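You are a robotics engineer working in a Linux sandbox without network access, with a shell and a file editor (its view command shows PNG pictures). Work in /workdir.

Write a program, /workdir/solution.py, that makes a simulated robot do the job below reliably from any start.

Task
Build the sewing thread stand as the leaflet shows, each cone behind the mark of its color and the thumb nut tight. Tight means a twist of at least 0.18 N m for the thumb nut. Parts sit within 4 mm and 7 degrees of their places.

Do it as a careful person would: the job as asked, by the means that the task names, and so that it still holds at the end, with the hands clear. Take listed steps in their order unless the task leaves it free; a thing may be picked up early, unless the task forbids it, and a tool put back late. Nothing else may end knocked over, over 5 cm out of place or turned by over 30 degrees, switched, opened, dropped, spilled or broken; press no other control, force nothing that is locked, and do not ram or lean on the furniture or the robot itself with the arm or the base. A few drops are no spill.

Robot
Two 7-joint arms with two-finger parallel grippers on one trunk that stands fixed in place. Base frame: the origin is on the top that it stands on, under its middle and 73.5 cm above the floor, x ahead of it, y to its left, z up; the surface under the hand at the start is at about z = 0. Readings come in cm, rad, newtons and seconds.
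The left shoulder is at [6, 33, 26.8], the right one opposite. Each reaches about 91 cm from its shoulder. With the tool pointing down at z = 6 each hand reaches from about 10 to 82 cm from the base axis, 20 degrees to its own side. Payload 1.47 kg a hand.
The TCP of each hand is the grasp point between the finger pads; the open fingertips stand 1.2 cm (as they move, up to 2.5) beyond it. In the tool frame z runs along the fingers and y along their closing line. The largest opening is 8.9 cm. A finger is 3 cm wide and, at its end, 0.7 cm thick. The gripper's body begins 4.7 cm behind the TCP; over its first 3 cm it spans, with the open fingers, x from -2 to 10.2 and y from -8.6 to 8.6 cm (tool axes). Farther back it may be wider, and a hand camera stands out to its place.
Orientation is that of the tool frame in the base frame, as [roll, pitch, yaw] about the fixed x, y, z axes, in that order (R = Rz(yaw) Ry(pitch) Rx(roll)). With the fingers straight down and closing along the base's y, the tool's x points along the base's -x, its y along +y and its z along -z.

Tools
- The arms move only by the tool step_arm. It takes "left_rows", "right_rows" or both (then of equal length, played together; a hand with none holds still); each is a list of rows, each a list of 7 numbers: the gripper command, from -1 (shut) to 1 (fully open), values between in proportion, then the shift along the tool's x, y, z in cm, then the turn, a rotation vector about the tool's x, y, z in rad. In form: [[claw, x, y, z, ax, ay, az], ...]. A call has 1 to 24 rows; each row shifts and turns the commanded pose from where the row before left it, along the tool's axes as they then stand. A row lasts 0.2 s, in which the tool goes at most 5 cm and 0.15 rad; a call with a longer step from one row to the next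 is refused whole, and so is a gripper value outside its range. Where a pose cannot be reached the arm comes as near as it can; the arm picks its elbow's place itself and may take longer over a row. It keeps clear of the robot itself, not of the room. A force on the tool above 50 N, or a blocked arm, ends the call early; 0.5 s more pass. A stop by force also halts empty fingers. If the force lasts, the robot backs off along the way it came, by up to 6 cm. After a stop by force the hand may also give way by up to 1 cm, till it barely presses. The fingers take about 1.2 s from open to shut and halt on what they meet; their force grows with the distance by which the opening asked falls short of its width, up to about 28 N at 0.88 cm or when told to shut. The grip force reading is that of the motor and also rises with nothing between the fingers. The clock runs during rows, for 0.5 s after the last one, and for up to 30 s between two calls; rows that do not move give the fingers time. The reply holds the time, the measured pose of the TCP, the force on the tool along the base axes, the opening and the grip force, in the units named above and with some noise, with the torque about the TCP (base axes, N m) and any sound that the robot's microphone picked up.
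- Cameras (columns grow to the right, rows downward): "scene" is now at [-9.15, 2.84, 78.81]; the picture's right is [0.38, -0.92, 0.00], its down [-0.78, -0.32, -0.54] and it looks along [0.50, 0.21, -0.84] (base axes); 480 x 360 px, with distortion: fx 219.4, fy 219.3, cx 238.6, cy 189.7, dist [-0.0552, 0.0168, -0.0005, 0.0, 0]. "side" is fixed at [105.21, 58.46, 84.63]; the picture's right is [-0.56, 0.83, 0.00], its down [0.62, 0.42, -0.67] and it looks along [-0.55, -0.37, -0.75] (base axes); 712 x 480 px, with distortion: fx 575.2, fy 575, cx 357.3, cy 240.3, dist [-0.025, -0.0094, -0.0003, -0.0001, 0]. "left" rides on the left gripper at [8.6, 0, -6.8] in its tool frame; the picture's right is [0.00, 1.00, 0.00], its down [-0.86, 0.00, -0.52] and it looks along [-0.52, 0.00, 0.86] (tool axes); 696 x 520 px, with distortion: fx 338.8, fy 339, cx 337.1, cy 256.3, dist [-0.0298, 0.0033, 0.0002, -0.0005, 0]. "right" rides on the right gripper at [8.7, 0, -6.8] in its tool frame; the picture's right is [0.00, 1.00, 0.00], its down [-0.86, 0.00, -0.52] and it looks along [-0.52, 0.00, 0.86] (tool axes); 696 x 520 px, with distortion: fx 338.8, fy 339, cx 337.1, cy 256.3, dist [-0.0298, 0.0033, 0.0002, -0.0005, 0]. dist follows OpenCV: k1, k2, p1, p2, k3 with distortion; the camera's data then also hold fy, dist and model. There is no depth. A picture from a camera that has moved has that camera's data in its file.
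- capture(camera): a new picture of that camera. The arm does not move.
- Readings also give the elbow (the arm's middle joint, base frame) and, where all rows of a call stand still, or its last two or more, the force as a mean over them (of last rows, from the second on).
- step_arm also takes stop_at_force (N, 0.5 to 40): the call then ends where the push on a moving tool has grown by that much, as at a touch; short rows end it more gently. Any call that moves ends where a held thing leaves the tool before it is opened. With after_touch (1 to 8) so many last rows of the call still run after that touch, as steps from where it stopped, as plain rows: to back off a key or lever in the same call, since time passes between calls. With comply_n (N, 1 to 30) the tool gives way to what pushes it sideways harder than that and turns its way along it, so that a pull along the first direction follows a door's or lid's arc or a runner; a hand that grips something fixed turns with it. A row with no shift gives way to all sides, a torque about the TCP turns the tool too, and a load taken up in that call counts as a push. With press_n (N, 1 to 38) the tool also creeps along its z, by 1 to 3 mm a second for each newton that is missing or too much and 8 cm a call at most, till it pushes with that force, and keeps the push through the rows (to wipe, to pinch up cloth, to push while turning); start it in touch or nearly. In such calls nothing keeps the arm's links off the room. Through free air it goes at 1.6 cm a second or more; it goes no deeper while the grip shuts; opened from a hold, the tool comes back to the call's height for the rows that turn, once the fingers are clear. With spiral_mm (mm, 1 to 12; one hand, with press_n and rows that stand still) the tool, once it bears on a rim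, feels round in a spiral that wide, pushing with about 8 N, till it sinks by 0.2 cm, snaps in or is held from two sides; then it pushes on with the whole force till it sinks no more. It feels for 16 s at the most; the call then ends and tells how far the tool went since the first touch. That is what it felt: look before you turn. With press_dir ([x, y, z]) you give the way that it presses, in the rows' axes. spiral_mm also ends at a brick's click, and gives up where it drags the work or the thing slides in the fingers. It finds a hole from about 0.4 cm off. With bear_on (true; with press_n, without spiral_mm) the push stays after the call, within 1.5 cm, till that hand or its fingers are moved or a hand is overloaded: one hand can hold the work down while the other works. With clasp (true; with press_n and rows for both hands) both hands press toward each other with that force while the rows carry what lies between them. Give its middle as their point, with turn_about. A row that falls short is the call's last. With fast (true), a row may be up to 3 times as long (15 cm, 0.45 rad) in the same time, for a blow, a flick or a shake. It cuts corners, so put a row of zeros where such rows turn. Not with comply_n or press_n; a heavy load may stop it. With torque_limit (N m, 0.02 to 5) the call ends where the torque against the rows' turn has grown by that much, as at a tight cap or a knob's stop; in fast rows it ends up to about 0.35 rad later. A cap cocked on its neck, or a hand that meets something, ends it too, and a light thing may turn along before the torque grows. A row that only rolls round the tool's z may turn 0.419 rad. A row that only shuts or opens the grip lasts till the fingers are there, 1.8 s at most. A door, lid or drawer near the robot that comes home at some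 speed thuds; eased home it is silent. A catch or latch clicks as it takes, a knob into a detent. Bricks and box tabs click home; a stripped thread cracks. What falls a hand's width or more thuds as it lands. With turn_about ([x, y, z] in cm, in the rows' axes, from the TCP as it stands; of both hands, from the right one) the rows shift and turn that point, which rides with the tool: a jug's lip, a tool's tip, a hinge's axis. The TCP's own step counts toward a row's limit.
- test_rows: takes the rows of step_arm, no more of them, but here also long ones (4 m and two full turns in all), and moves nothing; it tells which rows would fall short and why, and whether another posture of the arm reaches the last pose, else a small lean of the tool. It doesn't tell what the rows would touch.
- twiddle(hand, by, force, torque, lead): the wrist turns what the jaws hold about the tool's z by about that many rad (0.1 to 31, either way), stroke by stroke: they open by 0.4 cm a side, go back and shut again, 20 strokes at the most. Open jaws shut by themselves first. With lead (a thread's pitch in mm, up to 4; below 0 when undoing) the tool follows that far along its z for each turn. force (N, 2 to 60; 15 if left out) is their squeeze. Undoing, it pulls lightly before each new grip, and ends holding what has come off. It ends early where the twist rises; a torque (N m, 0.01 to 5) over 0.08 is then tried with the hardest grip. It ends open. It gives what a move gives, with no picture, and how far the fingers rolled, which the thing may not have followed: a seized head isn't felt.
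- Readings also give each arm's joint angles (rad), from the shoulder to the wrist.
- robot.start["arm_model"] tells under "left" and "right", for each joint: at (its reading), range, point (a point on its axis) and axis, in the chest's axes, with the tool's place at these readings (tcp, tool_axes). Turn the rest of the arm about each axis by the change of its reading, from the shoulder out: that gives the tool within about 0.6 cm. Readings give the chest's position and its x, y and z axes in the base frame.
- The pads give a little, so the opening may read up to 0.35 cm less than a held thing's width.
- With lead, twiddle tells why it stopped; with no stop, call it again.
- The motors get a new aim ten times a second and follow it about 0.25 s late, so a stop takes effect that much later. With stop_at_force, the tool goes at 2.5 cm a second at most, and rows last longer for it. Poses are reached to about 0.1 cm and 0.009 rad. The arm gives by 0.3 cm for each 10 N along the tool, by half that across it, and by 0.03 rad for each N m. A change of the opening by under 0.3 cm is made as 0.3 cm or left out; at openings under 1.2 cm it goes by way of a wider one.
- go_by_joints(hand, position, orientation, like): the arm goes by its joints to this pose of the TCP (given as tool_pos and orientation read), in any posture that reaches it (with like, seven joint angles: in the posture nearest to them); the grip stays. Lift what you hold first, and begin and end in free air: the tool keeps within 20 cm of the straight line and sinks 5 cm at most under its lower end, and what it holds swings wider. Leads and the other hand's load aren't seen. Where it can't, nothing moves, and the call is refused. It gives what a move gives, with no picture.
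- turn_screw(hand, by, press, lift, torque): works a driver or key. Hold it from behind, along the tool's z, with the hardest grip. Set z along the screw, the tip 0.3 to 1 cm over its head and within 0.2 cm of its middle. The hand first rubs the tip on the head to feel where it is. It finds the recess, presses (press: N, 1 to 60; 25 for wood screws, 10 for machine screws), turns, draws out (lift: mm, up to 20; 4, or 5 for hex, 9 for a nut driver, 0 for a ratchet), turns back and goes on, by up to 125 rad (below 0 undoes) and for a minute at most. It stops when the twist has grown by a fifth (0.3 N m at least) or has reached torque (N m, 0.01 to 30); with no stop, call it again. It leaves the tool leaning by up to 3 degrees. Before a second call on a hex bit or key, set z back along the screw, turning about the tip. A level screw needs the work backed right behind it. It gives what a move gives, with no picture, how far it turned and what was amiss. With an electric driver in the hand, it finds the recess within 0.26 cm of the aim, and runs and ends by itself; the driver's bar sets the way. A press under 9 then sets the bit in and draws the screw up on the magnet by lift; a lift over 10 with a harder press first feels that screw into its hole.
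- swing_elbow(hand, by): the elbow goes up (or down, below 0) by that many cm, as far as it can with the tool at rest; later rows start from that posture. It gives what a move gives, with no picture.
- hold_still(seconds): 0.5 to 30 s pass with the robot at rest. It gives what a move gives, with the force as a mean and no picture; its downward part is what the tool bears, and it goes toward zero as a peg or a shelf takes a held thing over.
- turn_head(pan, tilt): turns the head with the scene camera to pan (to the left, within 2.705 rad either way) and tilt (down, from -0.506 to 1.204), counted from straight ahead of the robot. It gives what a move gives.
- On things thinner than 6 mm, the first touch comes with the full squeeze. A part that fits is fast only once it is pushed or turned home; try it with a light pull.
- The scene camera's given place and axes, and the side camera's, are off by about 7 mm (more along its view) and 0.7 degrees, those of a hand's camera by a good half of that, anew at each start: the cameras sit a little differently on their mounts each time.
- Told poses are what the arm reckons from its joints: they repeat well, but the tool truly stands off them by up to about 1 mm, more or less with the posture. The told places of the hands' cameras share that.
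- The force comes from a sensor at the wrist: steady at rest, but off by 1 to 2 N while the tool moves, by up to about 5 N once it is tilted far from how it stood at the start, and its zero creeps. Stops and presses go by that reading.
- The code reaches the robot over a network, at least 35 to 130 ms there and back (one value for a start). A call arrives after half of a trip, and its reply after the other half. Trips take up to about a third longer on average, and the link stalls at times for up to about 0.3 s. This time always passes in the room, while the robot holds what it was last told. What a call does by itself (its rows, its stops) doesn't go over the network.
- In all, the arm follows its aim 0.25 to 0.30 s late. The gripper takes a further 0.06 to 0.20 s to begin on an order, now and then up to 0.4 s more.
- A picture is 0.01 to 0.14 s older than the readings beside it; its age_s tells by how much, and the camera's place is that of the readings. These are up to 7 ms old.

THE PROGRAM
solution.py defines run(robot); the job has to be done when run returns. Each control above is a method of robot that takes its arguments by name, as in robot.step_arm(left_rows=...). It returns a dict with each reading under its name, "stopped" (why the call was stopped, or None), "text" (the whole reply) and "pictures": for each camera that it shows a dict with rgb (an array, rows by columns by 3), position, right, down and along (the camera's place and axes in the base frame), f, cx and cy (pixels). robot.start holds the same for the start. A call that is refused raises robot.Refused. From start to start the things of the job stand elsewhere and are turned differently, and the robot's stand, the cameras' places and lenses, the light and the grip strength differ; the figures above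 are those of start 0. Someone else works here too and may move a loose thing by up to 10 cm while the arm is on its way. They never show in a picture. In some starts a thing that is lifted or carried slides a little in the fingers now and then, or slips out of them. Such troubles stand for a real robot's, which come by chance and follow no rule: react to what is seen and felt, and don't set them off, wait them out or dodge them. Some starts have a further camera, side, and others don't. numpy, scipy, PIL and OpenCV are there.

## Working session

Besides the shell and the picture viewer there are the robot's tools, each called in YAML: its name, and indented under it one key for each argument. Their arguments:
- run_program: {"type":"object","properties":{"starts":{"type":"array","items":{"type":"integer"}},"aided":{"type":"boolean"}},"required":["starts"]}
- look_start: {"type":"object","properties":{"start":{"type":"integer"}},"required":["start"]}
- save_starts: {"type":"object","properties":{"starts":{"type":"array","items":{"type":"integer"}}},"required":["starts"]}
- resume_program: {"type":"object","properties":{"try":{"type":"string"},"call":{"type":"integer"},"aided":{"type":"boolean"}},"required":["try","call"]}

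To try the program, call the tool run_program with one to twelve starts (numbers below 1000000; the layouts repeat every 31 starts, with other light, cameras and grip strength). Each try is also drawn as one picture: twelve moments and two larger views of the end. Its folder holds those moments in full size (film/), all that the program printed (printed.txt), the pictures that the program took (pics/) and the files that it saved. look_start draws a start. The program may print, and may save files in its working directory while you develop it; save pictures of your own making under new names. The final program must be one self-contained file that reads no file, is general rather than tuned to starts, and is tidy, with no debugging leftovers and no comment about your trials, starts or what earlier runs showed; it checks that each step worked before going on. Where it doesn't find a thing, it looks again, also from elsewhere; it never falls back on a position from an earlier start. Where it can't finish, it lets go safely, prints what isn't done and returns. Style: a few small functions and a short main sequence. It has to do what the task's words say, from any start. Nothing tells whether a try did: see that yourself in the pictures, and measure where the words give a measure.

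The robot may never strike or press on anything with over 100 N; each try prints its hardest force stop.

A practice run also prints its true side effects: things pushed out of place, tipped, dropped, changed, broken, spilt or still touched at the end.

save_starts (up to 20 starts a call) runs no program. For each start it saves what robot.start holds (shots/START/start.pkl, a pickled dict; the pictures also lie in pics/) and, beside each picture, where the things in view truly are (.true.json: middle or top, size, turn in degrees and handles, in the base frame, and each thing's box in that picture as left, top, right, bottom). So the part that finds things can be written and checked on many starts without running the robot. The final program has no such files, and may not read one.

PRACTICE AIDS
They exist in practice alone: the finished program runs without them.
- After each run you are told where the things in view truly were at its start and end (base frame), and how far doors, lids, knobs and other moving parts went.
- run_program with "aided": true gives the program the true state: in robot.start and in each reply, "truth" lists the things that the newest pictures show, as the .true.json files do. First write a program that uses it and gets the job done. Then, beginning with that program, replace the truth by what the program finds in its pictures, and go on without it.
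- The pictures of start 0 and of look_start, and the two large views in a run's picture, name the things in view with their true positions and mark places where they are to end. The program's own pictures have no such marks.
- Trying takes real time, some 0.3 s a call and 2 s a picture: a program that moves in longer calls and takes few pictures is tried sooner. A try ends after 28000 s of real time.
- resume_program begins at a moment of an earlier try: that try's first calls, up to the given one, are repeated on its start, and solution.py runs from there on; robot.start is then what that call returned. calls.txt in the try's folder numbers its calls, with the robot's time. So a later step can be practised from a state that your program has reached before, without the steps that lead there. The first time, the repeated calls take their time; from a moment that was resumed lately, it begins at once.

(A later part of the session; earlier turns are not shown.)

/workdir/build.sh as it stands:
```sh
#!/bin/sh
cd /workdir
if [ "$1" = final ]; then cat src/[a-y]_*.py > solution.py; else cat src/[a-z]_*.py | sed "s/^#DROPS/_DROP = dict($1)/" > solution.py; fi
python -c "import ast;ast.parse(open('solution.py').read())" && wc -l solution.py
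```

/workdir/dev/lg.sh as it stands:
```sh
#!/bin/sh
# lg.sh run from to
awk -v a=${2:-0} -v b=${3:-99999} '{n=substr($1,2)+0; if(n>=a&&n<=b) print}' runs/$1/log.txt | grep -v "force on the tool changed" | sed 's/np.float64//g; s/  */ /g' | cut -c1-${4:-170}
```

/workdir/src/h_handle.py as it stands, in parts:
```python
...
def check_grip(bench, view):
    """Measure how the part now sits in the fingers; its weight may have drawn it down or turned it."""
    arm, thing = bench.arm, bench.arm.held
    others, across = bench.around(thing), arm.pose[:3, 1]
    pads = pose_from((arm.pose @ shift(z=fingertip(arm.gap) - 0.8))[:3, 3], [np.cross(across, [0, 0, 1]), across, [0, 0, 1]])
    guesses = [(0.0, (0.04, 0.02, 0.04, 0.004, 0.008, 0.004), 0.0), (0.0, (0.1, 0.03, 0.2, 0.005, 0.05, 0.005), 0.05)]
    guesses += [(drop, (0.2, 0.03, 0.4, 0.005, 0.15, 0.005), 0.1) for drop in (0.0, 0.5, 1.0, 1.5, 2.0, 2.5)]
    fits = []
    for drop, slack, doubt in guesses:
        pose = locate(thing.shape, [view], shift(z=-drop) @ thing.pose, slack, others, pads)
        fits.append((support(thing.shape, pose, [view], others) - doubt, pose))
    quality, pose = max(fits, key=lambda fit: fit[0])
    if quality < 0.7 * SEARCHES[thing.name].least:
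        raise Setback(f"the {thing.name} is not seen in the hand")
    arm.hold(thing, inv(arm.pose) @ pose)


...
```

View /workdir/pics/z.png

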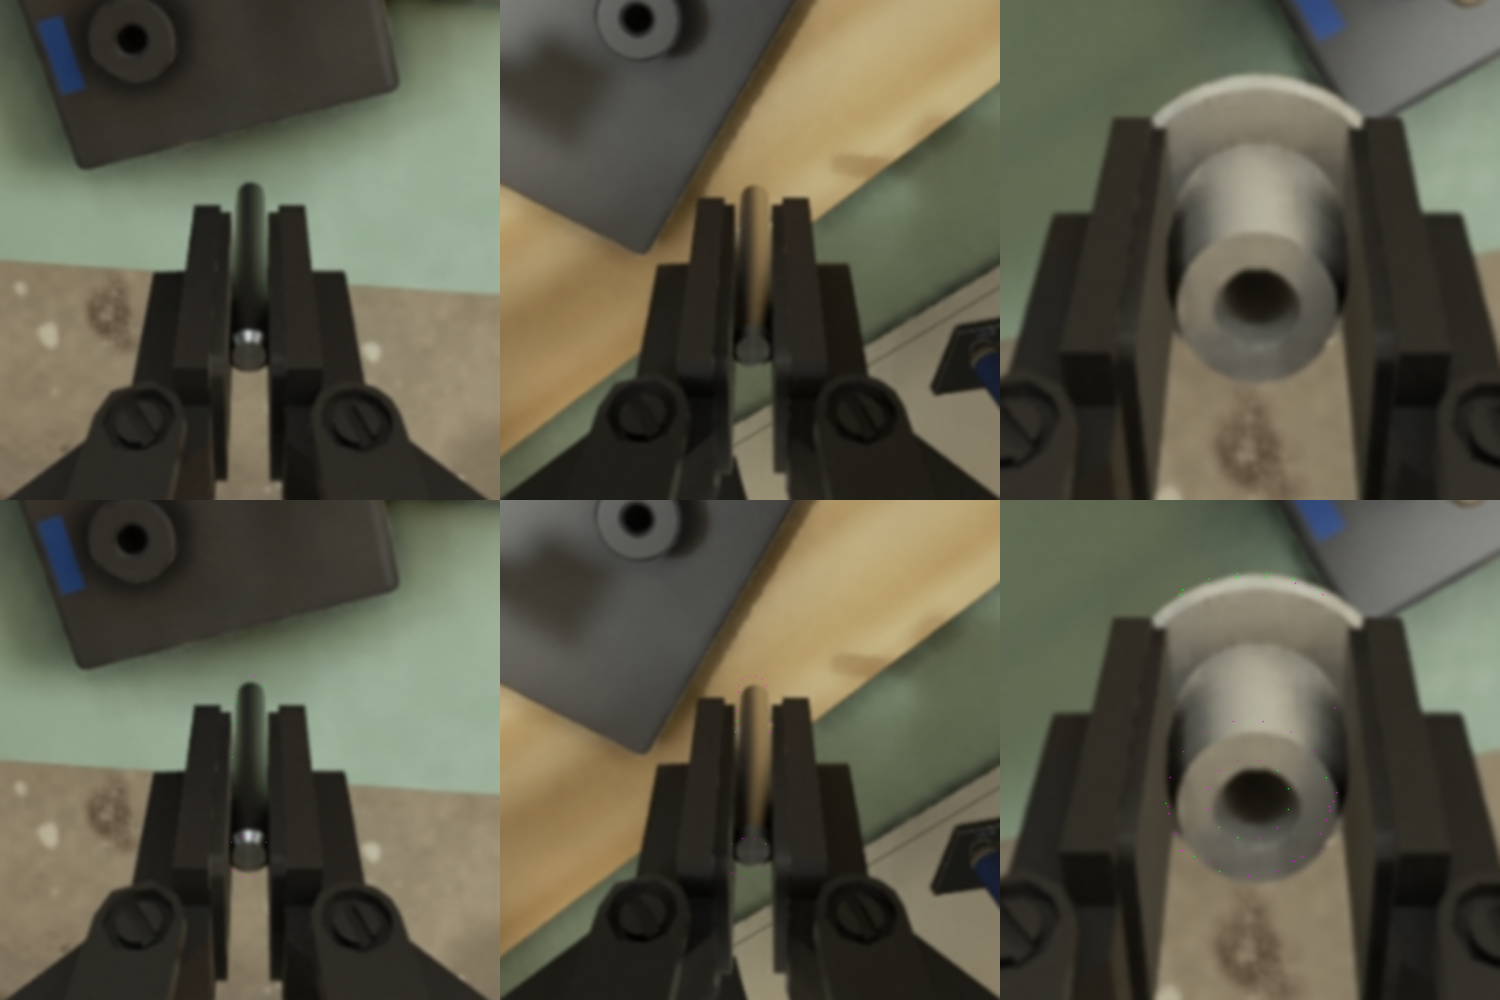

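```bash
cd /workdir && export OMP_NUM_THREADS=1 && python - <<'E'
import re
s=open('src/h_handle.py').read()
s=s.replace("(0.0, (0.1, 0.03, 0.2, 0.005, 0.05, 0.005), 0.05)]","(0.0, (0.05, 0.03, 0.2, 0.005, 0.05, 0.005), 0.05)]")
s=s.replace("(drop, (0.2, 0.03, 0.4, 0.005, 0.15, 0.005), 0.1)","(drop, (0.07, 0.03, 0.4, 0.005, 0.15, 0.005), 0.1)")
open('src/h_handle.py','w').write(s)
E
time python dev/t7.py '01[23]_*'
```

```text
012_start0 34 holder gap 2.41 before [-2.36 -2.07 -0.41  0.3   0.  ] after [-0.98 -1.24  3.08  0.26  0.  ] sup 0.73 0.3s
012_start0 50 cone gap 3.8 before [ 0.11 -0.48  2.16  0.21  1.  ] after [ 0.5  -0.41  1.92  0.41  1.  ] sup 0.81 0.4s
012_start0 54 cone gap 3.8 before [ 0.23 -0.79  2.32  0.18  0.  ] after [ 0.15 -0.89  1.76  0.31  0.  ] sup 0.92 0.4s
012_start0 62 guide gap 2.2 before [-0.02  0.19  2.56  8.27  6.  ] after [0.04 0.15 0.75 5.75 6.  ] sup 0.98 0.3s
012_start0 63 guide gap 2.2 before [-0.18  0.9   2.38 26.26 24.  ] after [-0.23  0.38  0.48 23.83 24.  ] sup 0.89 0.3s
012_start0 64 guide gap 2.2 before [-0.13  0.39  2.41 15.43 13.  ] after [ 0.08 -0.16 -0.17 12.39 13.  ] sup 0.91 0.3s
012_start0 67 guide gap 2.2 before [-0.46 -0.22  2.41 17.09 15.  ] after [-0.48 -0.24  1.37 15.07 15.  ] sup 0.89 0.3s
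012_start0 68 guide gap 2.2 before [ 0.56 -0.93  2.09  0.34  3.  ] after [ 0.25 -0.88  1.    2.5   3.  ] sup 0.94 0.3s
012_start0 69 guide gap 2.2 before [-0.4  -0.52  2.25  9.04  7.  ] after [-0.35 -0.54  1.13  6.81  7.  ] sup 0.89 0.3s
012_start0 70 guide gap 2.2 before [-0.14 -0.44  2.31  6.92  5.  ] after [-0.07 -0.49  1.    4.79  5.  ] sup 0.89 0.3s
012_start0 71 guide gap 2.2 before [-0.38 -0.3   2.83  6.    4.  ] after [-0.46 -0.35  1.77  4.06  4.  ] sup 0.91 0.3s
012_start0 72 guide gap 2.2 before [0.25 0.19 2.87 9.55 7.  ] after [ 0.3  -0.06  0.71  6.89  7.  ] sup 0.92 0.3s
012_start0 73 guide gap 2.2 before [ 0.23  1.45  5.65 25.83 19.  ] after [ 0.38 -0.27  1.47 19.07 19.  ] sup 0.91 0.3s
012_start0 74 guide gap 2.2 before [-0.37  0.13  5.72 12.42  5.  ] after [-0.24 -0.16 -0.97  4.61  5.  ] sup 0.88 0.3s
012_start0 75 guide gap 2.2 before [-0.48 -0.62  5.54 14.6   8.  ] after [-0.16 -0.59 -0.08  7.51  8.  ] sup 0.89 0.3s
012_start0 76 guide gap 2.2 before [ 0.11 -0.5   5.53 11.05  4.  ] after [-0.01 -0.67  1.28  4.98  4.  ] sup 0.86 0.3s
012_start0 77 guide gap 2.2 before [-0.91 -0.27  5.53 17.   10.  ] after [-0.73 -0.34  1.03 10.86 10.  ] sup 0.86 0.3s
012_start0 78 guide gap 2.2 before [ 0.81 -0.72  5.91  0.3   7.  ] after [-0.09 -0.73  1.99  6.28  7.  ] sup 0.88 0.3s
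012_start0 79 guide gap 2.2 before [ 0.04 -0.38  5.57  9.59  3.  ] after [ 0.1  -0.59  0.97  3.39  3.  ] sup 0.86 0.3s
012_start0 80 guide gap 2.2 before [-0.06  0.59  5.14  1.79  5.  ] after [-0.17 -0.17  0.65  4.48  5.  ] sup 0.88 0.3s
012_start0 81 guide gap 2.2 before [-0.31 -0.57  5.93  7.64  1.  ] after [-0.68 -0.59  1.64  1.58  1.  ] sup 0.86 0.3s
012_start0 82 guide gap 2.2 before [-0.4  -0.37  5.44  9.7   3.  ] after [-0.43 -0.21  0.42  3.14  3.  ] sup 0.88 0.3s
012_start0 83 guide gap 2.2 before [-0.37  1.1   5.9  22.42 15.  ] after [-0.36 -0.47  1.32 15.53 15.  ] sup 0.92 0.3s
012_start0 84 guide gap 2.2 before [ 0.16 -0.04  5.82 12.62  6.  ] after [ 0.24 -0.56 -0.44  5.    6.  ] sup 0.94 0.3s
012_start0 85 guide gap 2.2 before [-1.04 -0.36  5.74 15.71  9.  ] after [-0.32 -0.35 -0.81  7.98  9.  ] sup 0.94 0.3s
012_start0 86 guide gap 2.2 before [ 0.   -0.62  6.02  8.1   1.  ] after [-0.12 -0.95 -0.04  0.85  1.  ] sup 0.95 0.3s
012_start0 87 guide gap 2.2 before [-0.58 -0.12  5.69 12.11  5.  ] after [-0.76 -0.15  1.09  5.95  5.  ] sup 0.84 0.3s
012_start0 88 guide gap 2.2 before [ 0.71 -0.05  5.74  0.43  7.  ] after [-0.15 -0.04  1.72  6.41  7.  ] sup 0.86 0.3s
012_start0 89 guide gap 2.2 before [ 0.27 -0.09  6.    6.58  0.  ] after [ 0.25 -0.52  1.45  0.41  0.  ] sup 0.84 0.3s
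012_start0 90 guide gap 2.2 before [-0.16  0.39  5.88  6.7   0.  ] after [-0.25 -0.01  1.12  0.35  0.  ] sup 0.84 0.3s
012_start0 91 guide gap 2.2 before [0.21 0.33 8.58 6.7  5.  ] after [0.19 0.34 1.59 3.67 5.  ] sup 0.92 0.3s
012_start0 92 guide gap 2.2 before [-0.42  0.32  9.2   9.27  2.  ] after [-0.42  0.37 -0.04  2.57  2.  ] sup 0.87 0.3s
012_start0 93 guide gap 2.2 before [-0.71  2.24  8.29 24.17 13.  ] after [-0.26 -0.46  0.5  12.55 13.  ] sup 0.85 0.3s
012_start0 94 guide gap 2.2 before [-0.38  0.55  8.8  15.01  4.  ] after [-0.02 -0.14 -0.16  3.36  4.  ] sup 0.97 0.3s
the guide is not seen in the hand
012_start0 95 guide gap 0.0 before [-14.    21.63 249.94   8.87   0.  ] after [-14.    21.63 249.94   8.87   0.  ] sup 0.00 0.2s
the guide is not seen in the hand
012_start0 96 guide gap 0.0 before [-232.6    12.97  240.75   17.07    0.  ] after [-232.6    12.97  240.75   17.07    0.  ] sup 0.05 0.2s
the guide is not seen in the hand
012_start0 97 guide gap 0.0 before [-281.31 -116.36  190.77    0.31    0.  ] after [-281.31 -116.36  190.77    0.31    0.  ] sup 0.05 0.2s
012_start4 47 cone gap 3.76 before [-0.35  2.3  -1.21 13.31 14.  ] after [-0.3   1.23  0.52 13.45 14.  ] sup 0.81 0.4s
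012_start4 48 cone gap 3.76 before [-1.2   2.35 -0.82  5.35  6.  ] after [-0.57  0.84  0.95  5.79  6.  ] sup 0.85 0.4s
012_start4 49 cone gap 3.76 before [-1.91 -0.25 -1.12  5.4   6.  ] after [-1.09 -0.25  0.19  4.9   6.  ] sup 0.84 0.4s
012_start4 51 cone gap 3.76 before [ 0.43  2.68 -0.61  0.08  1.  ] after [0.17 1.86 0.47 0.58 1.  ] sup 0.84 0.4s
012_start6 50 cone gap 3.72 before [ 0.48 -2.28  6.78  1.08  1.  ] after [ 0.54 -1.34  0.2   2.2   1.  ] sup 0.92 0.4s
012_start6 51 cone gap 3.72 before [-0.59 -1.52  7.27  1.96  4.  ] after [-0.38 -0.96  0.62  5.22  4.  ] sup 0.93 0.4s
012_start6 52 cone gap 3.72 before [-1.19 -0.06  7.43  3.74  6.  ] after [-0.57 -0.05  0.86  6.82  6.  ] sup 0.83 0.4s
012_start6 53 cone gap 3.72 before [0.   1.54 7.69 1.22 3.  ] after [0.24 0.47 0.57 3.41 3.  ] sup 0.76 0.4s
012_start6 54 cone gap 3.72 before [ 0.52  3.75  6.08 17.47 16.  ] after [ 2.37 13.6   0.77 10.15 16.  ] sup 0.55 0.4s
012_start6 55 cone gap 3.72 before [-0.35  2.55  7.18  5.78  4.  ] after [0.11 1.14 0.61 2.6  4.  ] sup 0.87 0.4s
the cone is not seen in the hand
012_start6 56 cone gap 0.0 before [-56.18 -41.63 197.57   4.35   1.  ] after [-56.18 -41.63 197.57   4.35   1.  ] sup 0.00 0.3s
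the cone is not seen in the hand
012_start6 57 cone gap 0.0 before [ 55.45 121.99  81.67   0.79   1.  ] after [ 55.45 121.99  81.67   0.79   1.  ] sup 0.00 0.3s
012_start7 56 cone gap 3.72 before [0.52 1.2  1.99 4.76 4.  ] after [0.57 1.09 1.41 4.68 4.  ] sup 0.94 0.4s
012_start7 57 cone gap 3.72 before [ 0.13 -0.39  2.31  4.07  4.  ] after [ 0.06 -0.45  1.74  4.    4.  ] sup 0.88 0.4s
012_start7 60 cone gap 3.72 before [ 0.38 -1.14  2.13  2.63  3.  ] after [ 0.31 -1.03  1.66  2.52  3.  ] sup 0.86 0.4s
012_start7 63 cone gap 3.72 before [ 0.75 -0.04  2.23  3.84  4.  ] after [ 0.73 -0.15  1.71  3.93  4.  ] sup 0.84 0.4s
012_start7 64 cone gap 3.72 before [-0.25 -0.75  2.55  0.29  0.  ] after [-0.28 -0.6   2.04  0.3   0.  ] sup 0.93 0.4s
012_start7 65 cone gap 3.72 before [-0.27  0.9   2.01  1.09  1.  ] after [-0.28  0.85  1.58  1.07  1.  ] sup 0.88 0.4s
012_start7 67 cone gap 3.72 before [1.1  0.19 2.28 1.66 1.  ] after [1.07 0.12 1.76 1.6  1.  ] sup 0.86 0.4s
012_start7 68 cone gap 3.72 before [ 0.39 -1.2   2.64  0.37  0.  ] after [ 0.32 -1.03  2.15  0.5   0.  ] sup 0.85 0.4s
012_start7 73 cone gap 3.72 before [ 0.21 -0.92  2.44  6.37  7.  ] after [ 0.19 -0.97  1.85  6.45  7.  ] sup 0.86 0.4s
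012_start7 75 cone gap 3.72 before [0.17 0.7  2.16 2.4  2.  ] after [0.26 0.57 1.73 2.38 2.  ] sup 0.91 0.4s
012_start7 76 cone gap 3.72 before [0.41 0.89 2.47 6.64 6.  ] after [0.54 0.73 2.07 6.61 6.  ] sup 0.86 0.4s
012_start7 78 cone gap 3.72 before [ 0.23 -0.9   2.27  2.    2.  ] after [ 0.07 -0.76  1.86  2.01  2.  ] sup 0.83 0.4s
012_start7 79 cone gap 3.72 before [ 0.36 -0.45  2.17 14.22 14.  ] after [ 0.25 -0.47  1.74 14.31 14.  ] sup 0.84 0.4s
012_start7 80 cone gap 3.72 before [-0.25 -0.74  2.17  5.79  6.  ] after [-0.38 -0.66  1.72  5.84  6.  ] sup 0.89 0.4s
012_start7 81 cone gap 3.72 before [ 0.44 -0.    2.67  6.88  7.  ] after [ 0.26 -0.11  2.26  6.8   7.  ] sup 0.86 0.4s
012_start7 84 cone gap 3.72 before [-0.44 -1.24  2.56  0.22  0.  ] after [-0.48 -0.99  2.1   0.07  0.  ] sup 0.89 0.4s
012_start7 102 nut gap 2.72 before [0.09 1.09 0.14 0.19 3.  ] after [0.05 0.99 0.27 0.26 3.  ] sup 0.86 0.4s
013_start0 31 spindle gap 0.81 before [-0.31 -0.71  0.06  0.31  0.  ] after [-0.38 -0.6   2.56  0.23  0.  ] sup 0.81 0.2s
013_start0 39 holder gap 1.89 before [ 0.3  -4.91 19.96  0.67  2.  ] after [ 0.26  3.86  1.62 18.05  2.  ] sup 0.62 0.3s
013_start11 43 spindle gap 0.8 before [ 3.2   3.27 -1.39  0.82  4.  ] after [1.59 1.34 2.95 5.7  4.  ] sup 0.67 0.2s
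013_start11 79 cone gap 3.6 before [-0.62 -0.17 15.35  0.8   1.  ] after [-0.3  -0.41  0.55  0.8   1.  ] sup 0.96 0.4s
013_start11 94 guide gap 2.21 before [-0.63 -0.37  2.26  1.07  2.  ] after [-1.   -0.35  0.86  1.72  2.  ] sup 0.81 0.3s
013_start4 75 nut gap 2.72 before [-3.03 -2.37 -1.72  0.41  2.  ] after [-2.98 -2.3  -1.74  0.3   2.  ] sup 0.70 0.4s
013_start4 76 nut gap 2.72 before [-2.64 -2.24 -1.8   0.33  2.  ] after [-2.71 -2.25 -1.85  0.44  2.  ] sup 0.74 0.4s
013_start4 77 nut gap 2.72 before [-3.   -2.98 -1.39  0.31  2.  ] after [-2.95 -2.91 -1.44  0.19  2.  ] sup 0.75 0.4s
013_start4 78 nut gap 2.72 before [-2.34 -2.59 -2.03  0.27  2.  ] after [-2.3  -2.52 -2.08  0.41  2.  ] sup 0.75 0.3s
013_start4 79 nut gap 2.72 before [-2.48 -2.16 -1.6   0.33  2.  ] after [-2.43 -2.08 -1.64  0.22  2.  ] sup 0.75 0.3s
013_start4 80 nut gap 2.72 before [-2.46 -2.64 -1.83  0.23  2.  ] after [-2.4  -2.57 -1.87  0.38  2.  ] sup 0.74 0.4s
013_start4 81 nut gap 2.72 before [-3.21 -2.21 -1.6   0.34  1.  ] after [-3.16 -2.12 -1.64  0.19  1.  ] sup 0.70 0.4s
013_start4 82 nut gap 2.72 before [-2.55 -2.44 -1.77  0.61  1.  ] after [-2.53 -2.34 -1.81  0.61  1.  ] sup 0.75 0.4s
013_start4 83 nut gap 2.72 before [-3.3  -2.19 -1.81  0.37  2.  ] after [-3.29 -2.17 -1.82  0.3   2.  ] sup 0.72 0.3s
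013_start4 84 nut gap 2.72 before [-2.33 -2.17 -1.66  0.25  1.  ] after [-2.26 -2.05 -1.69  0.44  1.  ] sup 0.79 0.3s
real	1m48.808s
user	1m45.771s
sys	0m1.577s
```

```bash
cd /workdir && export OMP_NUM_THREADS=1 && python - <<'E'
s=open('src/h_handle.py').read()
s=s.replace("(drop, (0.07, 0.03, 0.4, 0.005, 0.15, 0.005), 0.1)","(drop, (0.06 + 0.1 * drop, 0.03, 0.3, 0.005, 0.15, 0.005), 0.1 + 0.02 * drop)")
open('src/h_handle.py','w').write(s)
E
time python dev/t7.py '013_*' | grep -v "start4 [78]"; python dev/t7.py '012_start6'
```

```text
013_start0 31 spindle gap 0.81 before [-0.31 -0.71  0.06  0.31  0.  ] after [-0.37 -0.6   2.56  0.23  0.  ] sup 0.81 0.2s
013_start0 39 holder gap 1.89 before [ 0.3  -4.91 19.96  0.67  2.  ] after [ 0.3  -0.6   0.83  1.86  2.  ] sup 0.71 0.3s
013_start11 43 spindle gap 0.8 before [ 3.2   3.27 -1.39  0.82  4.  ] after [1.59 1.36 3.01 5.62 4.  ] sup 0.71 0.2s
013_start11 79 cone gap 3.6 before [-0.62 -0.17 15.35  0.8   1.  ] after [-0.3  -0.4   0.59  0.81  1.  ] sup 0.96 0.4s
013_start11 94 guide gap 2.21 before [-0.63 -0.37  2.26  1.07  2.  ] after [-1.   -0.35  0.86  1.72  2.  ] sup 0.81 0.3s
012_start6 50 cone gap 3.72 before [ 0.48 -2.28  6.78  1.08  1.  ] after [ 0.54 -1.34  0.2   2.2   1.  ] sup 0.92 0.4s
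012_start6 51 cone gap 3.72 before [-0.59 -1.52  7.27  1.96  4.  ] after [-0.39 -0.97  0.62  5.23  4.  ] sup 0.93 0.4s
012_start6 52 cone gap 3.72 before [-1.19 -0.06  7.43  3.74  6.  ] after [-0.59 -0.05  0.85  6.84  6.  ] sup 0.82 0.4s
012_start6 53 cone gap 3.72 before [0.   1.54 7.69 1.22 3.  ] after [0.26 0.45 1.17 3.88 3.  ] sup 0.74 0.4s
012_start6 54 cone gap 3.72 before [ 0.52  3.75  6.08 17.47 16.  ] after [-0.12 -0.01  0.74 15.72 16.  ] sup 0.78 0.4s
012_start6 55 cone gap 3.72 before [-0.35  2.55  7.18  5.78  4.  ] after [0.11 1.13 0.61 2.61 4.  ] sup 0.87 0.4s
the cone is not seen in the hand
012_start6 56 cone gap 0.0 before [-56.18 -41.63 197.57   4.35   1.  ] after [-56.18 -41.63 197.57   4.35   1.  ] sup 0.00 0.3s
the cone is not seen in the hand
012_start6 57 cone gap 0.0 before [ 55.45 121.99  81.67   0.79   1.  ] after [ 55.45 121.99  81.67   0.79   1.  ] sup 0.00 0.3s
real	0m33.721s
user	0m33.663s
sys	0m0.418s
```

```bash
cd /workdir && ./build.sh
```

```text
1725 solution.py
```

run_program:
  starts: [15,4,0,20]
  aided: true

```text
start 15: the program ran to its end; ended at 986 s after 444 calls; force stops 0; side effects: none; picture: runs/014_start15/film.png
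truly, at the start (base frame, cm): thread stand foot middle [52.7, 19.1, 2.6], turned 84.0 degrees; mast middle [71.9, 8.0, 8.7], turned -180.0 degrees; spindle middle [38.9, 18.3, 4.9], turned -180.0 degrees; cone holder middle [66.9, 33.0, 1.6], turned 29.0 degrees; red mini cone middle [29.4, 7.8, 4.5], turned -180.0 degrees; spindle middle [34.4, 18.3, 4.9], turned -180.0 degrees; cone holder middle [69.2, 16.1, 2.5], turned -33.0 degrees; yellow mini cone middle [78.9, 8.0, 4.5], turned -180.0 degrees; spindle middle [29.9, 18.3, 4.9], turned -180.0 degrees; cone holder middle [35.1, 26.7, 2.5], turned -103.0 degrees; blue mini cone middle [37.1, 7.8, 4.5], turned -180.0 degrees; guide arm middle [79.4, 23.0, 2.5], turned -180.0 degrees; thumb nut middle [22.9, 21.3, 1.7], turned -180.0 degrees; thread stand leaflet middle [52.5, -7.8, 13.3], turned 180.0 degrees; thread stand parts board middle [54.9, 15.4, 1.6], turned -180.0 degrees
truly, at the end (base frame, cm): thread stand foot middle [52.7, 19.1, 2.6], turned 84.0 degrees; mast middle [48.9, 19.6, 9.9], turned -97.0 degrees; spindle middle [54.9, 19.0, 6.2], turned -38.0 degrees; cone holder middle [55.8, 27.4, 5.1], turned 8.0 degrees; red mini cone middle [54.0, 10.4, 7.7], turned 9.0 degrees; spindle middle [55.7, 27.4, 6.1], turned -21.0 degrees; cone holder middle [54.9, 19.0, 5.2], turned -53.0 degrees; yellow mini cone middle [54.9, 19.1, 7.6], turned 55.0 degrees; spindle middle [54.0, 10.5, 6.3], turned 160.0 degrees; cone holder middle [54.0, 10.4, 5.3], turned -124.0 degrees; blue mini cone middle [55.8, 27.5, 7.5], turned -125.0 degrees; guide arm middle [48.9, 19.6, 16.1], turned 82.0 degrees; thumb nut middle [48.9, 19.7, 17.3], turned -157.0 degrees; thread stand leaflet middle [52.5, -7.8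, 13.3], turned 180.0 degrees; thread stand parts board middle [54.9, 15.4, 1.6], turned -180.0 degrees
[329] Setback: the guide slipped out.
[444] The thread stand is built and its thumb nut is tight.

start 4: the program ran to its end; ended at 1214 s after 542 calls; force stops 0; side effects: none; picture: runs/014_start4/film.png
truly, at the start (base frame, cm): thread stand foot middle [50.0, 10.6, 2.7], turned -180.0 degrees; mast middle [67.0, 8.5, 8.7], turned -180.0 degrees; spindle middle [34.0, 19.0, 4.9], turned -180.0 degrees; cone holder middle [86.6, 9.8, 2.5], turned -11.0 degrees; red mini cone middle [24.5, 8.5, 4.5], turned -180.0 degrees; spindle middle [29.5, 19.0, 4.9], turned -180.0 degrees; cone holder middle [70.6, 29.0, 2.2], turned 165.0 degrees; yellow mini cone middle [78.8, 10.1, 4.5], turned -39.0 degrees; spindle middle [25.0, 19.0, 4.9], turned -180.0 degrees; cone holder middle [36.6, 32.2, 1.6], turned -28.0 degrees; blue mini cone middle [32.2, 8.5, 4.5], turned -180.0 degrees; guide arm middle [74.5, 23.5, 2.5], turned -180.0 degrees; thumb nut middle [16.3, 16.9, 1.7], turned 162.0 degrees; thread stand leaflet middle [51.5, -10.7, 13.3], turned -174.0 degrees; thread stand parts board middle [50.0, 16.0, 1.6], turned -180.0 degrees
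truly, at the end (base frame, cm): thread stand foot middle [50.0, 10.6, 2.7], turned -180.0 degrees; mast middle [50.0, 6.7, 10.1], turned 180.0 degrees; spindle middle [50.0, 12.7, 6.3], turned -15.0 degrees; cone holder middle [58.6, 12.7, 5.3], turned -116.0 degrees; red mini cone middle [58.6, 12.8, 7.8], turned -135.0 degrees; spindle middle [41.5, 12.7, 6.3], turned 16.0 degrees; cone holder middle [41.5, 12.7, 5.3], turned -75.0 degrees; yellow mini cone middle [50.0, 12.7, 7.8], turned -161.0 degrees; spindle middle [58.5, 12.7, 6.3], turned -106.0 degrees; cone holder middle [50.1, 12.7, 5.3], turned -73.0 degrees; blue mini cone middle [41.5, 12.7, 7.8], turned 0.0 degrees; guide arm middle [50.1, 6.7, 16.2], turned 179.0 degrees; thumb nut middle [50.0, 6.7, 17.4], turned -120.0 degrees; thread stand leaflet middle [51.5, -10.7, 13.3], turned -174.0 degrees; thread stand parts board middle [50.0, 16.0, 1.6], turned -180.0 degrees
[228] Setback: the cone slipped out.
[278] Setback: the left arm was stopped on its way.
[279] Setback: the cone slipped out.
[335] Setback: the holder could not be taken as it lay, so room was made.
[542] The thread stand is built and its thumb nut is tight.

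start 0: the program ran to its end; ended at 1192 s after 561 calls; force stops 0; side effects: none; picture: runs/014_start0/film.png
truly, at the start (base frame, cm): thread stand foot middle [50.0, 10.6, 2.7], turned -180.0 degrees; mast middle [67.0, 8.5, 8.7], turned -180.0 degrees; spindle middle [34.0, 19.0, 4.9], turned -180.0 degrees; cone holder middle [85.4, 6.7, 2.5], turned 123.0 degrees; red mini cone middle [22.9, 7.1, 4.5], turned 104.0 degrees; spindle middle [29.5, 19.0, 4.9], turned -180.0 degrees; cone holder middle [52.4, 32.2, 1.6], turned 78.0 degrees; yellow mini cone middle [74.0, 8.5, 4.5], turned -180.0 degrees; spindle middle [25.0, 19.0, 4.9], turned -180.0 degrees; cone holder middle [12.7, 23.9, 2.5], turned -177.0 degrees; blue mini cone middle [32.2, 8.5, 4.5], turned -180.0 degrees; guide arm middle [74.5, 23.5, 2.5], turned -180.0 degrees; thumb nut middle [18.0, 22.0, 1.7], turned -180.0 degrees; thread stand leaflet middle [53.1, -11.6, 13.3], turned -168.0 degrees; thread stand parts board middle [50.0, 16.0, 1.6], turned -180.0 degrees
truly, at the end (base frame, cm): thread stand foot middle [50.0, 10.6, 2.7], turned -180.0 degrees; mast middle [50.0, 6.7, 10.1], turned 180.0 degrees; spindle middle [58.5, 12.7, 6.3], turned -98.0 degrees; cone holder middle [58.5, 12.8, 5.3], turned 63.0 degrees; red mini cone middle [58.5, 12.8, 7.8], turned -166.0 degrees; spindle middle [50.0, 12.7, 6.3], turned -16.0 degrees; cone holder middle [50.0, 12.7, 5.3], turned 33.0 degrees; yellow mini cone middle [50.1, 12.8, 7.8], turned 120.0 degrees; spindle middle [41.5, 12.7, 6.3], turned 30.0 degrees; cone holder middle [41.5, 12.6, 5.3], turned -86.0 degrees; blue mini cone middle [41.5, 12.6, 7.8], turned 165.0 degrees; guide arm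 middle [50.0, 6.7, 16.2], turned 178.0 degrees; thumb nut middle [50.0, 6.7, 17.4], turned -123.0 degrees; thread stand leaflet middle [53.1, -11.6, 13.3], turned -168.0 degrees; thread stand parts board middle [50.0, 16.0, 1.6], turned -180.0 degrees
[95] Setback: the spindle slipped out.
[129] Setback: the spindle is no longer where it was.
[288] Setback: the hand did not get to the holder.
[511] Setback: the thumb nut is not down on the guide arm.
[561] The thread stand is built and its thumb nut is tight.

start 20: the program ran to its end; ended at 996 s after 443 calls; force stops 0; side effects: none; picture: runs/014_start20/film.png
truly, at the start (base frame, cm): thread stand foot middle [50.0, 10.5, 2.7], turned -180.0 degrees; mast middle [67.0, 8.5, 8.7], turned -180.0 degrees; spindle middle [34.0, 19.0, 4.9], turned -180.0 degrees; cone holder middle [60.4, 33.3, 1.6], turned 67.0 degrees; red mini cone middle [24.5, 8.5, 4.5], turned -180.0 degrees; spindle middle [29.5, 19.0, 4.9], turned -180.0 degrees; cone holder middle [77.7, -5.2, 1.6], turned -96.0 degrees; yellow mini cone middle [74.0, 8.5, 4.5], turned -180.0 degrees; spindle middle [25.0, 19.0, 4.9], turned -180.0 degrees; cone holder middle [18.2, 27.2, 2.5], turned 7.0 degrees; blue mini cone middle [32.2, 8.5, 4.5], turned -180.0 degrees; guide arm middle [74.5, 23.5, 2.5], turned -180.0 degrees; thumb nut middle [18.0, 22.0, 1.7], turned -180.0 degrees; thread stand leaflet middle [47.5, -11.2, 13.3], turned -180.0 degrees; thread stand parts board middle [50.0, 16.0, 1.6], turned -180.0 degrees
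truly, at the end (base frame, cm): thread stand foot middle [50.0, 10.5, 2.7], turned 180.0 degrees; mast middle [50.0, 6.7, 10.1], turned 179.0 degrees; spindle middle [50.0, 12.7, 6.3], turned 180.0 degrees; cone holder middle [50.1, 12.7, 5.3], turned -6.0 degrees; red mini cone middle [58.6, 12.6, 7.8], turned 45.0 degrees; spindle middle [41.5, 12.7, 6.3], turned -1.0 degrees; cone holder middle [58.6, 12.6, 5.3], turned -157.0 degrees; yellow mini cone middle [50.0, 12.7, 7.8], turned 24.0 degrees; spindle middle [58.5, 12.7, 6.3], turned -105.0 degrees; cone holder middle [41.5, 12.7, 5.3], turned 68.0 degrees; blue mini cone middle [41.5, 12.6, 7.8], turned 165.0 degrees; guide arm middle [50.0, 6.7, 16.2], turned 178.0 degrees; thumb nut middle [50.0, 6.7, 17.4], turned -73.0 degrees; thread stand leaflet middle [47.5, -11.2, 13.3], turned -180.0 degrees; thread stand parts board middle [50.0, 16.0, 1.6], turned 180.0 degrees
[250] Setback: the cone slipped out.
[443] The thread stand is built and its thumb nut is tight.
```

```bash
cd /workdir && dev/lg.sh 014_start0 80 145 220; echo ....; dev/lg.sh 014_start0 278 300 220; echo ....; dev/lg.sh 014_start0 480 570 260
```

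```text
[83 154s] sight v19 mast True sup 0.91 moved [-0.09 -0.52 0.11 -0.11 0.25 0.01] err(mm) [-0.3 -0.5 -0.7] tilt 0.5/0
[83 154s] TAKE left spindle [34.01 18.88 0.89] grip 0 open 2.8 hand 14 tilt 1 lean 15 head 75
[88 161s] sight v20 spindle True sup 0.88 moved [ 0.03 0.44 -0.03 0.34 0.12 0. ] err(mm) [-0.3 -0.4 -0.6] tilt 0.9/0
[91 167s] sight v21 spindle True sup 0.76 moved [-0.09 0.12 0.01 0.15 -0.07 0. ] err(mm) [-0.3 -0.5 -0.5] tilt 0.8/0
[93 170s] taken gap 0.81
[95 172s] step_arm F [-0.2, -0.3, -0.1] gap 0.0 stopped in row 18 (left hand): the held thing left the tool; the commanded pose is now the measured one
[95 176s] PRINT Setback: the spindle slipped out.
[124 212s] find leaflet 1 [([51.0, -2.1, 0.7], 60, (0.98))]
[124 212s] find board 1 [([50.0, 16.0, -0.1], 0, (0.71))]
[124 212s] foot v22 True sup 0.94 moved [-0.41 -0.09 0.25 0. 0.01 0.19] err(mm) [-0.5 0.4 0.4] tilt 0.1/0
[124 212s] loose v22 c[32, 8, 5] c[23, 7, 5] c[74, 9, 5] g[74, 24, 3] h[13, 24, 3] h[85, 7, 2] h[52, 32, 2] n[18, 22, 2] s[29, 19, 5] s[25, 19, 5] s[50, 13, 8] missing []
[124 212s] TAKE left spindle [49.93 12.81 3.71] grip 0 open 2.8 hand 18 tilt 3 lean 15 head -105
[129 236s] sight v31 spindle False sup 0.27 moved [ 0. 0. 0. -0. -0. -0.] err(mm) [204.4 -59.8 27.6] tilt 3.0/0
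[129 236s] PRINT Setback: the spindle is no longer where it was.
....
[281 515s] sight v60 holder True sup 0.91 moved [ 1.08 -0.4 0.06 0.51 -0.38 -0. ] err(mm) [-0.2 0. 1.2] tilt 0.4/0
[281 515s] TAKE left holder [12.62 23.88 1. ] grip 0 open 4.5 hand 46 tilt 1 lean 45 head -165
[287 524s] sight v61 holder True sup 0.99 moved [-0.57 0.07 -0.19 -0.23 0.44 0. ] err(mm) [-0.2 -0.1 0.8] tilt 0.3/0
[288 528s] PRINT Setback: the hand did not get to the holder.
....
[481 890s] taken gap 2.79
[483 898s] PUT nut [50. 6.72 17.28] tilt 0 hand 20
[485 899s] grip v98 sup 0.75 moved [-0.11 0.02 0.14 -0.01 -0.2 0. ] err(mm) [0.5 0.8 0.1] tilt 0.6/2
[485 899s] sight v98 guide True sup 0.93 moved [-0.57 0.6 -0.32 0.05 -0.2 0.19] err(mm) [0.4 0.8 0.4] tilt 0.4/0
[487 903s] centre [-0.01 0.46 0.17] 2
[490 906s] centre [ 0.32 -0.35 -0.04] 3
[491 908s] lower -0.05 F [0.5, -0.4, 0.0] gap 2.72
[492 910s] lower 0.04 F [0.3, -0.1, 0.1] gap 2.72
[496 916s] sight v99 nut True sup 0.93 moved [-0.27 -0.71 0.25 0.41 0.25 0. ] err(mm) [0.2 0.2 0.5] tilt 0.6/0
[500 922s] sight v100 nut True sup 0.99 moved [-0.71 -0.73 0.26 -0.06 -0.04 0. ] err(mm) [ 0.3 -0.9 0.8] tilt 0.2/0
[503 928s] sight v101 nut True sup 0.99 moved [-0.13 -0.01 0.06 -0.23 0.24 0. ] err(mm) [ 0.3 -0.9 0.9] tilt 0.2/0
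[505 929s] twiddle F [1.1, -0.5, -0.5] gap 4.2 fingers rolled: 17.628|strokes: 7
[506 993s] twiddle F [1.2, -0.8, -1.0] gap 4.16 fingers rolled: 15.882|strokes: 6
[507 1055s] twiddle F [0.9, -0.5, -0.9] gap 4.16 fingers rolled: 4.608|strokes: 4|stopped: the twist at the wrist rose to the torque asked for
[511 1097s] sight v102 nut True sup 0.87 moved [ 0.03 -0.78 -4.21 0. -0.1 -0. ] err(mm) [ 1. -1.3 3.7] tilt 0.2/0
[511 1097s] PRINT Setback: the thumb nut is not down on the guide arm.
[539 1133s] find leaflet 1 [([51.0, -2.2, 0.5], 61, (0.89))]
[539 1133s] find board 1 [([50.0, 16.0, -0.0], 0, (0.76))]
[539 1133s] foot v103 True sup 0.92 moved [ 0. 0.42 0.25 0.01 -0.01 -0.03] err(mm) [-0.4 0. 0.2] tilt 0.1/0
[539 1133s] loose v103 missing []
[543 1153s] sight v112 nut True sup 0.83 moved [ 0.56 -0.27 -0.49 -0.11 -0.22 -0. ] err(mm) [ 1.4 -0.6 3.4] tilt 0.3/0
[546 1159s] sight v113 nut True sup 0.85 moved [ 0.07 -0.47 -0.99 -0.18 -0.01 0. ] err(mm) [ 1.8 -0.8 2.4] tilt 0.4/0
[548 1160s] twiddle F [1.1, -0.9, -0.9] gap 4.16 fingers rolled: 0.017|strokes: 2|stopped: the twist at the wrist rose to the torque asked for
[552 1179s] sight v114 nut True sup 0.88 moved [-0.7 0.77 -0.09 -0.17 -0.19 -0. ] err(mm) [ 0.8 -1. 2.3] tilt 0.7/0
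[561 1192s] foot v115 True sup 0.91 moved [-0.17 -0.03 0.27 0.01 0.02 -0.01] err(mm) [-0.6 -0. 0.4] tilt 0.1/0
[561 1192s] PRINT The thread stand is built and its thumb nut is tight.
[561 1192s] END cpu 234
```

```bash
cd /workdir && dev/lg.sh 014_start4 210 350 220; echo; tail -1 runs/014_*/log.txt
```

```text
[211 390s] lower 0.06 F [0.1, 0.3, 0.9] gap 2.4
[215 397s] sight v40 holder True sup 0.74 moved [-0.02 0.36 0.27 0.05 0.15 -0. ] err(mm) [-0.4 -0. 0.6] tilt 0.1/0
[215 397s] no plan holder [86.62 9.84 2.5 ] depth 6.6
[215 397s] TAKE left cone yellow [78.77 10.16 0.91] grip 0 open 5.8 hand 20 tilt 0 lean 20 head -15
[221 417s] sight v41 cone True sup 0.96 moved [ 0.36 -0.17 -0.15 -0.29 -0.24 0. ] err(mm) [0.1 0.4 0.1] tilt 0.2/0
[224 423s] sight v42 cone True sup 0.95 moved [-0.15 -0.21 0.55 0.01 0.03 -0. ] err(mm) [-0.1 0.3 0.7] tilt 0.2/0
[226 426s] taken gap 3.8
[228 429s] step_arm F [0.2, 0.0, 0.1] gap 0.0 stopped in row 1 (left hand): the held thing left the tool; the commanded pose is now the measured one
[228 430s] PRINT Setback: the cone slipped out.
[257 469s] find leaflet 1 [([50.5, -1.1, 0.5], 61, (0.97))]
[257 469s] find board 1 [([50.0, 16.0, -0.1], 0, (0.72))]
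[257 469s] foot v43 True sup 0.88 moved [-0.49 -0.06 0.17 -0. -0.02 -0.03] err(mm) [-0.3 0.4 -0.1] tilt 0.0/0
[257 469s] loose v43 c[32, 9, 5] c[24, 8, 5] g[74, 24, 3] h[87, 10, 3] n[16, 17, 2] missing ['cone']
[257 469s] fallen cone v43 [([78.8, 9.5, 4.5], 1, 0.79), ([78.7, 9.6, 4.5], 1, 0.78), ([78.7, 9.6, 4.5], 0, 0.76), ([78.6, 9.8, 4.6], 4, 0.75)]
[266 511s] fallen cone v52 [([78.7, 9.6, 4.5], 0, 0.88), ([78.7, 9.6, 4.5], 0, 0.88), ([78.7, 9.6, 4.5], 0, 0.87), ([78.7, 9.6, 4.5], 1, 0.87)]
[266 511s] HUNT cone v43 [([78.7, 9.6, 4.5], 'err(mm) [-0.1 1. 0.1] tilt 0.3/0')]
[266 511s] slow hunt 26.44358337899999
[266 511s] no plan holder [86.61 9.84 2.51] depth 6.6
[266 511s] TAKE left cone yellow [78.69 9.62 0.89] grip 0 open 5.8 hand 20 tilt 0 lean 20 head -18
[272 534s] sight v54 cone True sup 0.94 moved [ 0.47 0.14 -0.01 0.17 -0.15 -0. ] err(mm) [0.3 0.9 0.1] tilt 0.5/0
[275 540s] sight v55 cone True sup 0.96 moved [ 0.04 -0.7 0.45 -0.48 0.11 0. ] err(mm) [0.3 0.5 0.5] tilt 0.1/0
[277 544s] taken gap 3.76
[278 544s] step_arm F [0.1, 0.3, 0.1] gap 2.32 stopped in row 4 (left hand): the held thing left the tool; the commanded pose is now the measured one
[278 547s] PRINT Setback: the left arm was stopped on its way.
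[279 548s] PRINT Setback: the cone slipped out.
[308 588s] find leaflet 1 [([50.5, -1.1, 0.5], 61, (0.97))]
[308 588s] find board 1 [([50.0, 16.0, -0.0], 0, (0.72))]
[308 588s] foot v56 True sup 0.86 moved [ 0.13 0.03 -0.17 0.01 0.03 -0.05] err(mm) [-0.2 0.4 -0.2] tilt 0.0/0
[308 588s] loose v56 c[32, 9, 5] c[24, 9, 5] g[74, 24, 3] h[87, 10, 3] n[16, 17, 2] missing ['cone']
[308 588s] fallen cone v56 [([78.8, 9.7, 4.6], 1, 0.79), ([78.8, 9.7, 4.6], 0, 0.79), ([78.8, 9.7, 4.6], 0, 0.78), ([79.1, 9.6, 4.7], 6, 0.76)]
[317 630s] fallen cone v65 [([78.8, 9.7, 4.5], 0, 0.89), ([78.8, 9.7, 4.5], 0, 0.88), ([78.8, 9.7, 4.5], 0, 0.87), ([78.8, 9.7, 4.5], 0, 0.87)]
[317 630s] HUNT cone v56 [([78.8, 9.7, 4.5], 'err(mm) [-0.4 0.2 -0.1] tilt 0.4/0')]
[317 630s] slow hunt 25.402541290000016
[317 630s] no plan holder [86.6 9.86 2.57] depth 6.6
[317 630s] TAKE left cone yellow [78.73 9.72 0.87] grip 0 open 5.8 hand 20 tilt 0 lean 20 head -12
[323 652s] sight v67 cone True sup 0.98 moved [ 0.19 -0.3 0.08 0.03 -0.04 0. ] err(mm) [-0.3 -0.2 -0. ] tilt 0.3/0
[326 658s] sight v68 cone True sup 0.93 moved [ 0.59 0.02 0.62 -0.03 -0.16 -0. ] err(mm) [ 0.2 -0.3 0.6] tilt 0.2/0
[328 660s] taken gap 3.8
[331 667s] PUT cone [73.98 16.04 0.85] tilt 0 hand 20
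[333 673s] lower 0.11 F [0.3, 0.3, 0.6] gap 3.8
[335 679s] PRINT Setback: the holder could not be taken as it lay, so room was made.
tail: option used in invalid context -- 1
```

```bash
cd /workdir && dev/lg.sh 014_start0 129 200 240; echo ....; grep -E "^\[(28[6-9]|29[0-9]|3[0-3][0-9]) " runs/014_start0/log.txt | cut -c1-240; for d in runs/014_*; do tail -n1 $d/log.txt; done
```

```text
[129 236s] sight v31 spindle False sup 0.27 moved [ 0. 0. 0. -0. -0. -0.] err(mm) [204.4 -59.8 27.6] tilt 3.0/0
[129 236s] PRINT Setback: the spindle is no longer where it was.
[157 274s] find leaflet 1 [([51.0, -2.1, 0.6], 60, (0.97))]
[157 274s] find board 1 [([50.0, 16.0, -0.1], 0, (0.74))]
[157 274s] foot v32 True sup 0.93 moved [-0.09 -0.08 -0.03 -0. -0.03 -0.03] err(mm) [-0.6 0.3 0.4] tilt 0.1/0
[157 274s] loose v32 c[32, 9, 5] c[23, 7, 5] c[74, 9, 4] g[74, 24, 3] h[13, 24, 3] h[85, 7, 2] h[52, 32, 2] n[18, 22, 2] s[29, 19, 5] s[25, 19, 5] missing ['spindle']
[157 274s] fallen spindle v32 [([64.4, 32.2, 0.4], 90, 0.72), ([64.4, 32.2, 0.4], 90, 0.72), ([64.8, 31.5, 1.9], 83, 0.53), ([65.6, 30.5, 2.4], 59, 0.51)]
[171 321s] fallen spindle v41 [([64.5, 32.1, 0.5], 89, 0.66), ([64.4, 32.1, 0.4], 91, 0.65), ([64.4, 32.1, 0.4], 90, 0.64), ([64.5, 32.1, 0.5], 89, 0.64)]
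[171 321s] HUNT spindle v32 [([64.5, 32.1, 0.5], 'err(mm) [0.6 0.3 0.7] tilt 88.9/90')]
[171 321s] slow hunt 26.733577491000005
[171 321s] TAKE left spindle [29.2 18.96 0.95] grip 0 open 2.8 hand 14 tilt 2 lean 15 head 75
[177 336s] sight v44 spindle True sup 0.82 moved [ 0.02 -1.39 -0.02 -0.89 0.15 -0. ] err(mm) [-0.9 -0.1 0. ] tilt 1.4/0
[180 342s] sight v45 spindle True sup 0.68 moved [ 0.08 -0.89 -0.11 -0.38 0. 0. ] err(mm) [-0.2 -0.2 -0.1] tilt 1.2/0
[182 345s] taken gap 0.81
[185 356s] PUT spindle [49.94 12.7 2.34] tilt 0 hand 14
[187 357s] grip v46 sup 0.77 moved [ 0.46 -0.13 -0.06 -0.04 -0.45 0. ] err(mm) [-0.5 -0.4 -0.3] tilt 0.1/1
[187 357s] foot v46 True sup 0.90 moved [ 0.13 -0.57 -0.31 0.01 -0. 0.02] err(mm) [-0.5 -0.3 0. ] tilt 0.2/0
[190 362s] centre [-0.63 0.84 0.14] 3
[193 364s] centre [-0.19 -0.59 -0.36] 3
[194 366s] lower 0.18 F [0.1, 0.5, -1.2] gap 0.81
[197 368s] grip v47 sup 0.80 moved [-0.09 -0.08 -0.02 -0.04 0.07 0. ] err(mm) [-0. -0.2 -0.3] tilt 0.1/1
[197 368s] foot v47 True sup 0.85 moved [ 0.31 0.02 0.15 0.02 -0. 0.06] err(mm) [-0.1 -0.3 0.2] tilt 0.2/0
[199 370s] centre [-0.07 0.3 -0.29] 2
[200 372s] lower -0.39 F [-0.2, 0.7, -0.8] gap 0.81
....
[287 524s]   sight v61 holder True sup 0.99 moved [-0.57  0.07 -0.19 -0.23  0.44  0.  ] err(mm) [-0.2 -0.1  0.8] tilt 0.3/0
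[288 528s] PRINT Setback: the hand did not get to the holder.
[318 569s]   find leaflet 1 [([51.0, -2.1, 0.7], 59, np.float64(0.97))]
[318 569s]   find board 1 [([50.0, 16.0, -0.1], 0, np.float64(0.74))]
[318 569s]   foot v62 True sup 0.89 moved [-0.68  0.37  0.09 -0.03 -0.05 -0.05] err(mm) [-0.7  0.1  0. ] tilt 0.1/0
[318 569s]   loose v62 c[32, 8, 5] c[23, 7, 5] c[74, 8, 4] g[74, 23, 2] h[13, 24, 3] h[85, 7, 2] n[18, 22, 2] missing []
[318 569s] TAKE left holder  [12.63 23.91  1.05] grip 0 open 4.5 hand 36 tilt 1 lean 35 head 180
[323 598s]   sight v71 holder True sup 0.77 moved [-0.36  0.06 -0.41  0.03  0.75  0.  ] err(mm) [-0.3  0.1  1.1] tilt 0.2/0
[326 604s]   sight v72 holder True sup 0.94 moved [-0.   -0.03 -0.26 -0.03 -0.15  0.  ] err(mm) [-0.3  0.1  0.8] tilt 0.2/0
[328 607s]   taken gap 2.48
[330 614s] PUT holder [41.43 12.7   3.7 ] tilt 0 hand 35
[332 615s]   grip v73 sup 0.88 moved [ 0.08 -0.05 -0.13 -0.    0.04  0.01] err(mm) [-0.8 -0.7  0.4] tilt 0.5/1
[332 615s]   foot v73 True sup 0.81 moved [ 0.41 -0.   -0.1   0.    0.01  0.01] err(mm) [-0.3  0.1 -0.1] tilt 0.1/0
[332 615s]   sight v73 spindle True sup 0.75 moved [-0.02  0.01  0.   -0.06 -0.37 -0.  ] err(mm) [-0.3 -0.1  0.1] tilt 0.2/0
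[333 619s]   centre [-0.39 -0.24 -0.78] 1
[334 620s]   centre [ 0.43  0.23 -0.08] 1
[335 622s]   lower -0.36 F [0.5, -0.6, -1.1] gap 2.48
[336 622s]     step_arm F [0.2, -0.7, -0.4] gap 2.48 stopped in row 24 (left hand): the force on the tool changed by as much as was asked; the commanded pose now lies on the row's line, as far along as the tool got
[336 628s]   lower 0.09 F [0.2, -0.7, -0.4] gap 2.48
[561 1192s] END cpu 234
[444 986s] END cpu 166
[443 996s] END cpu 179
[542 1214s] END cpu 279
```

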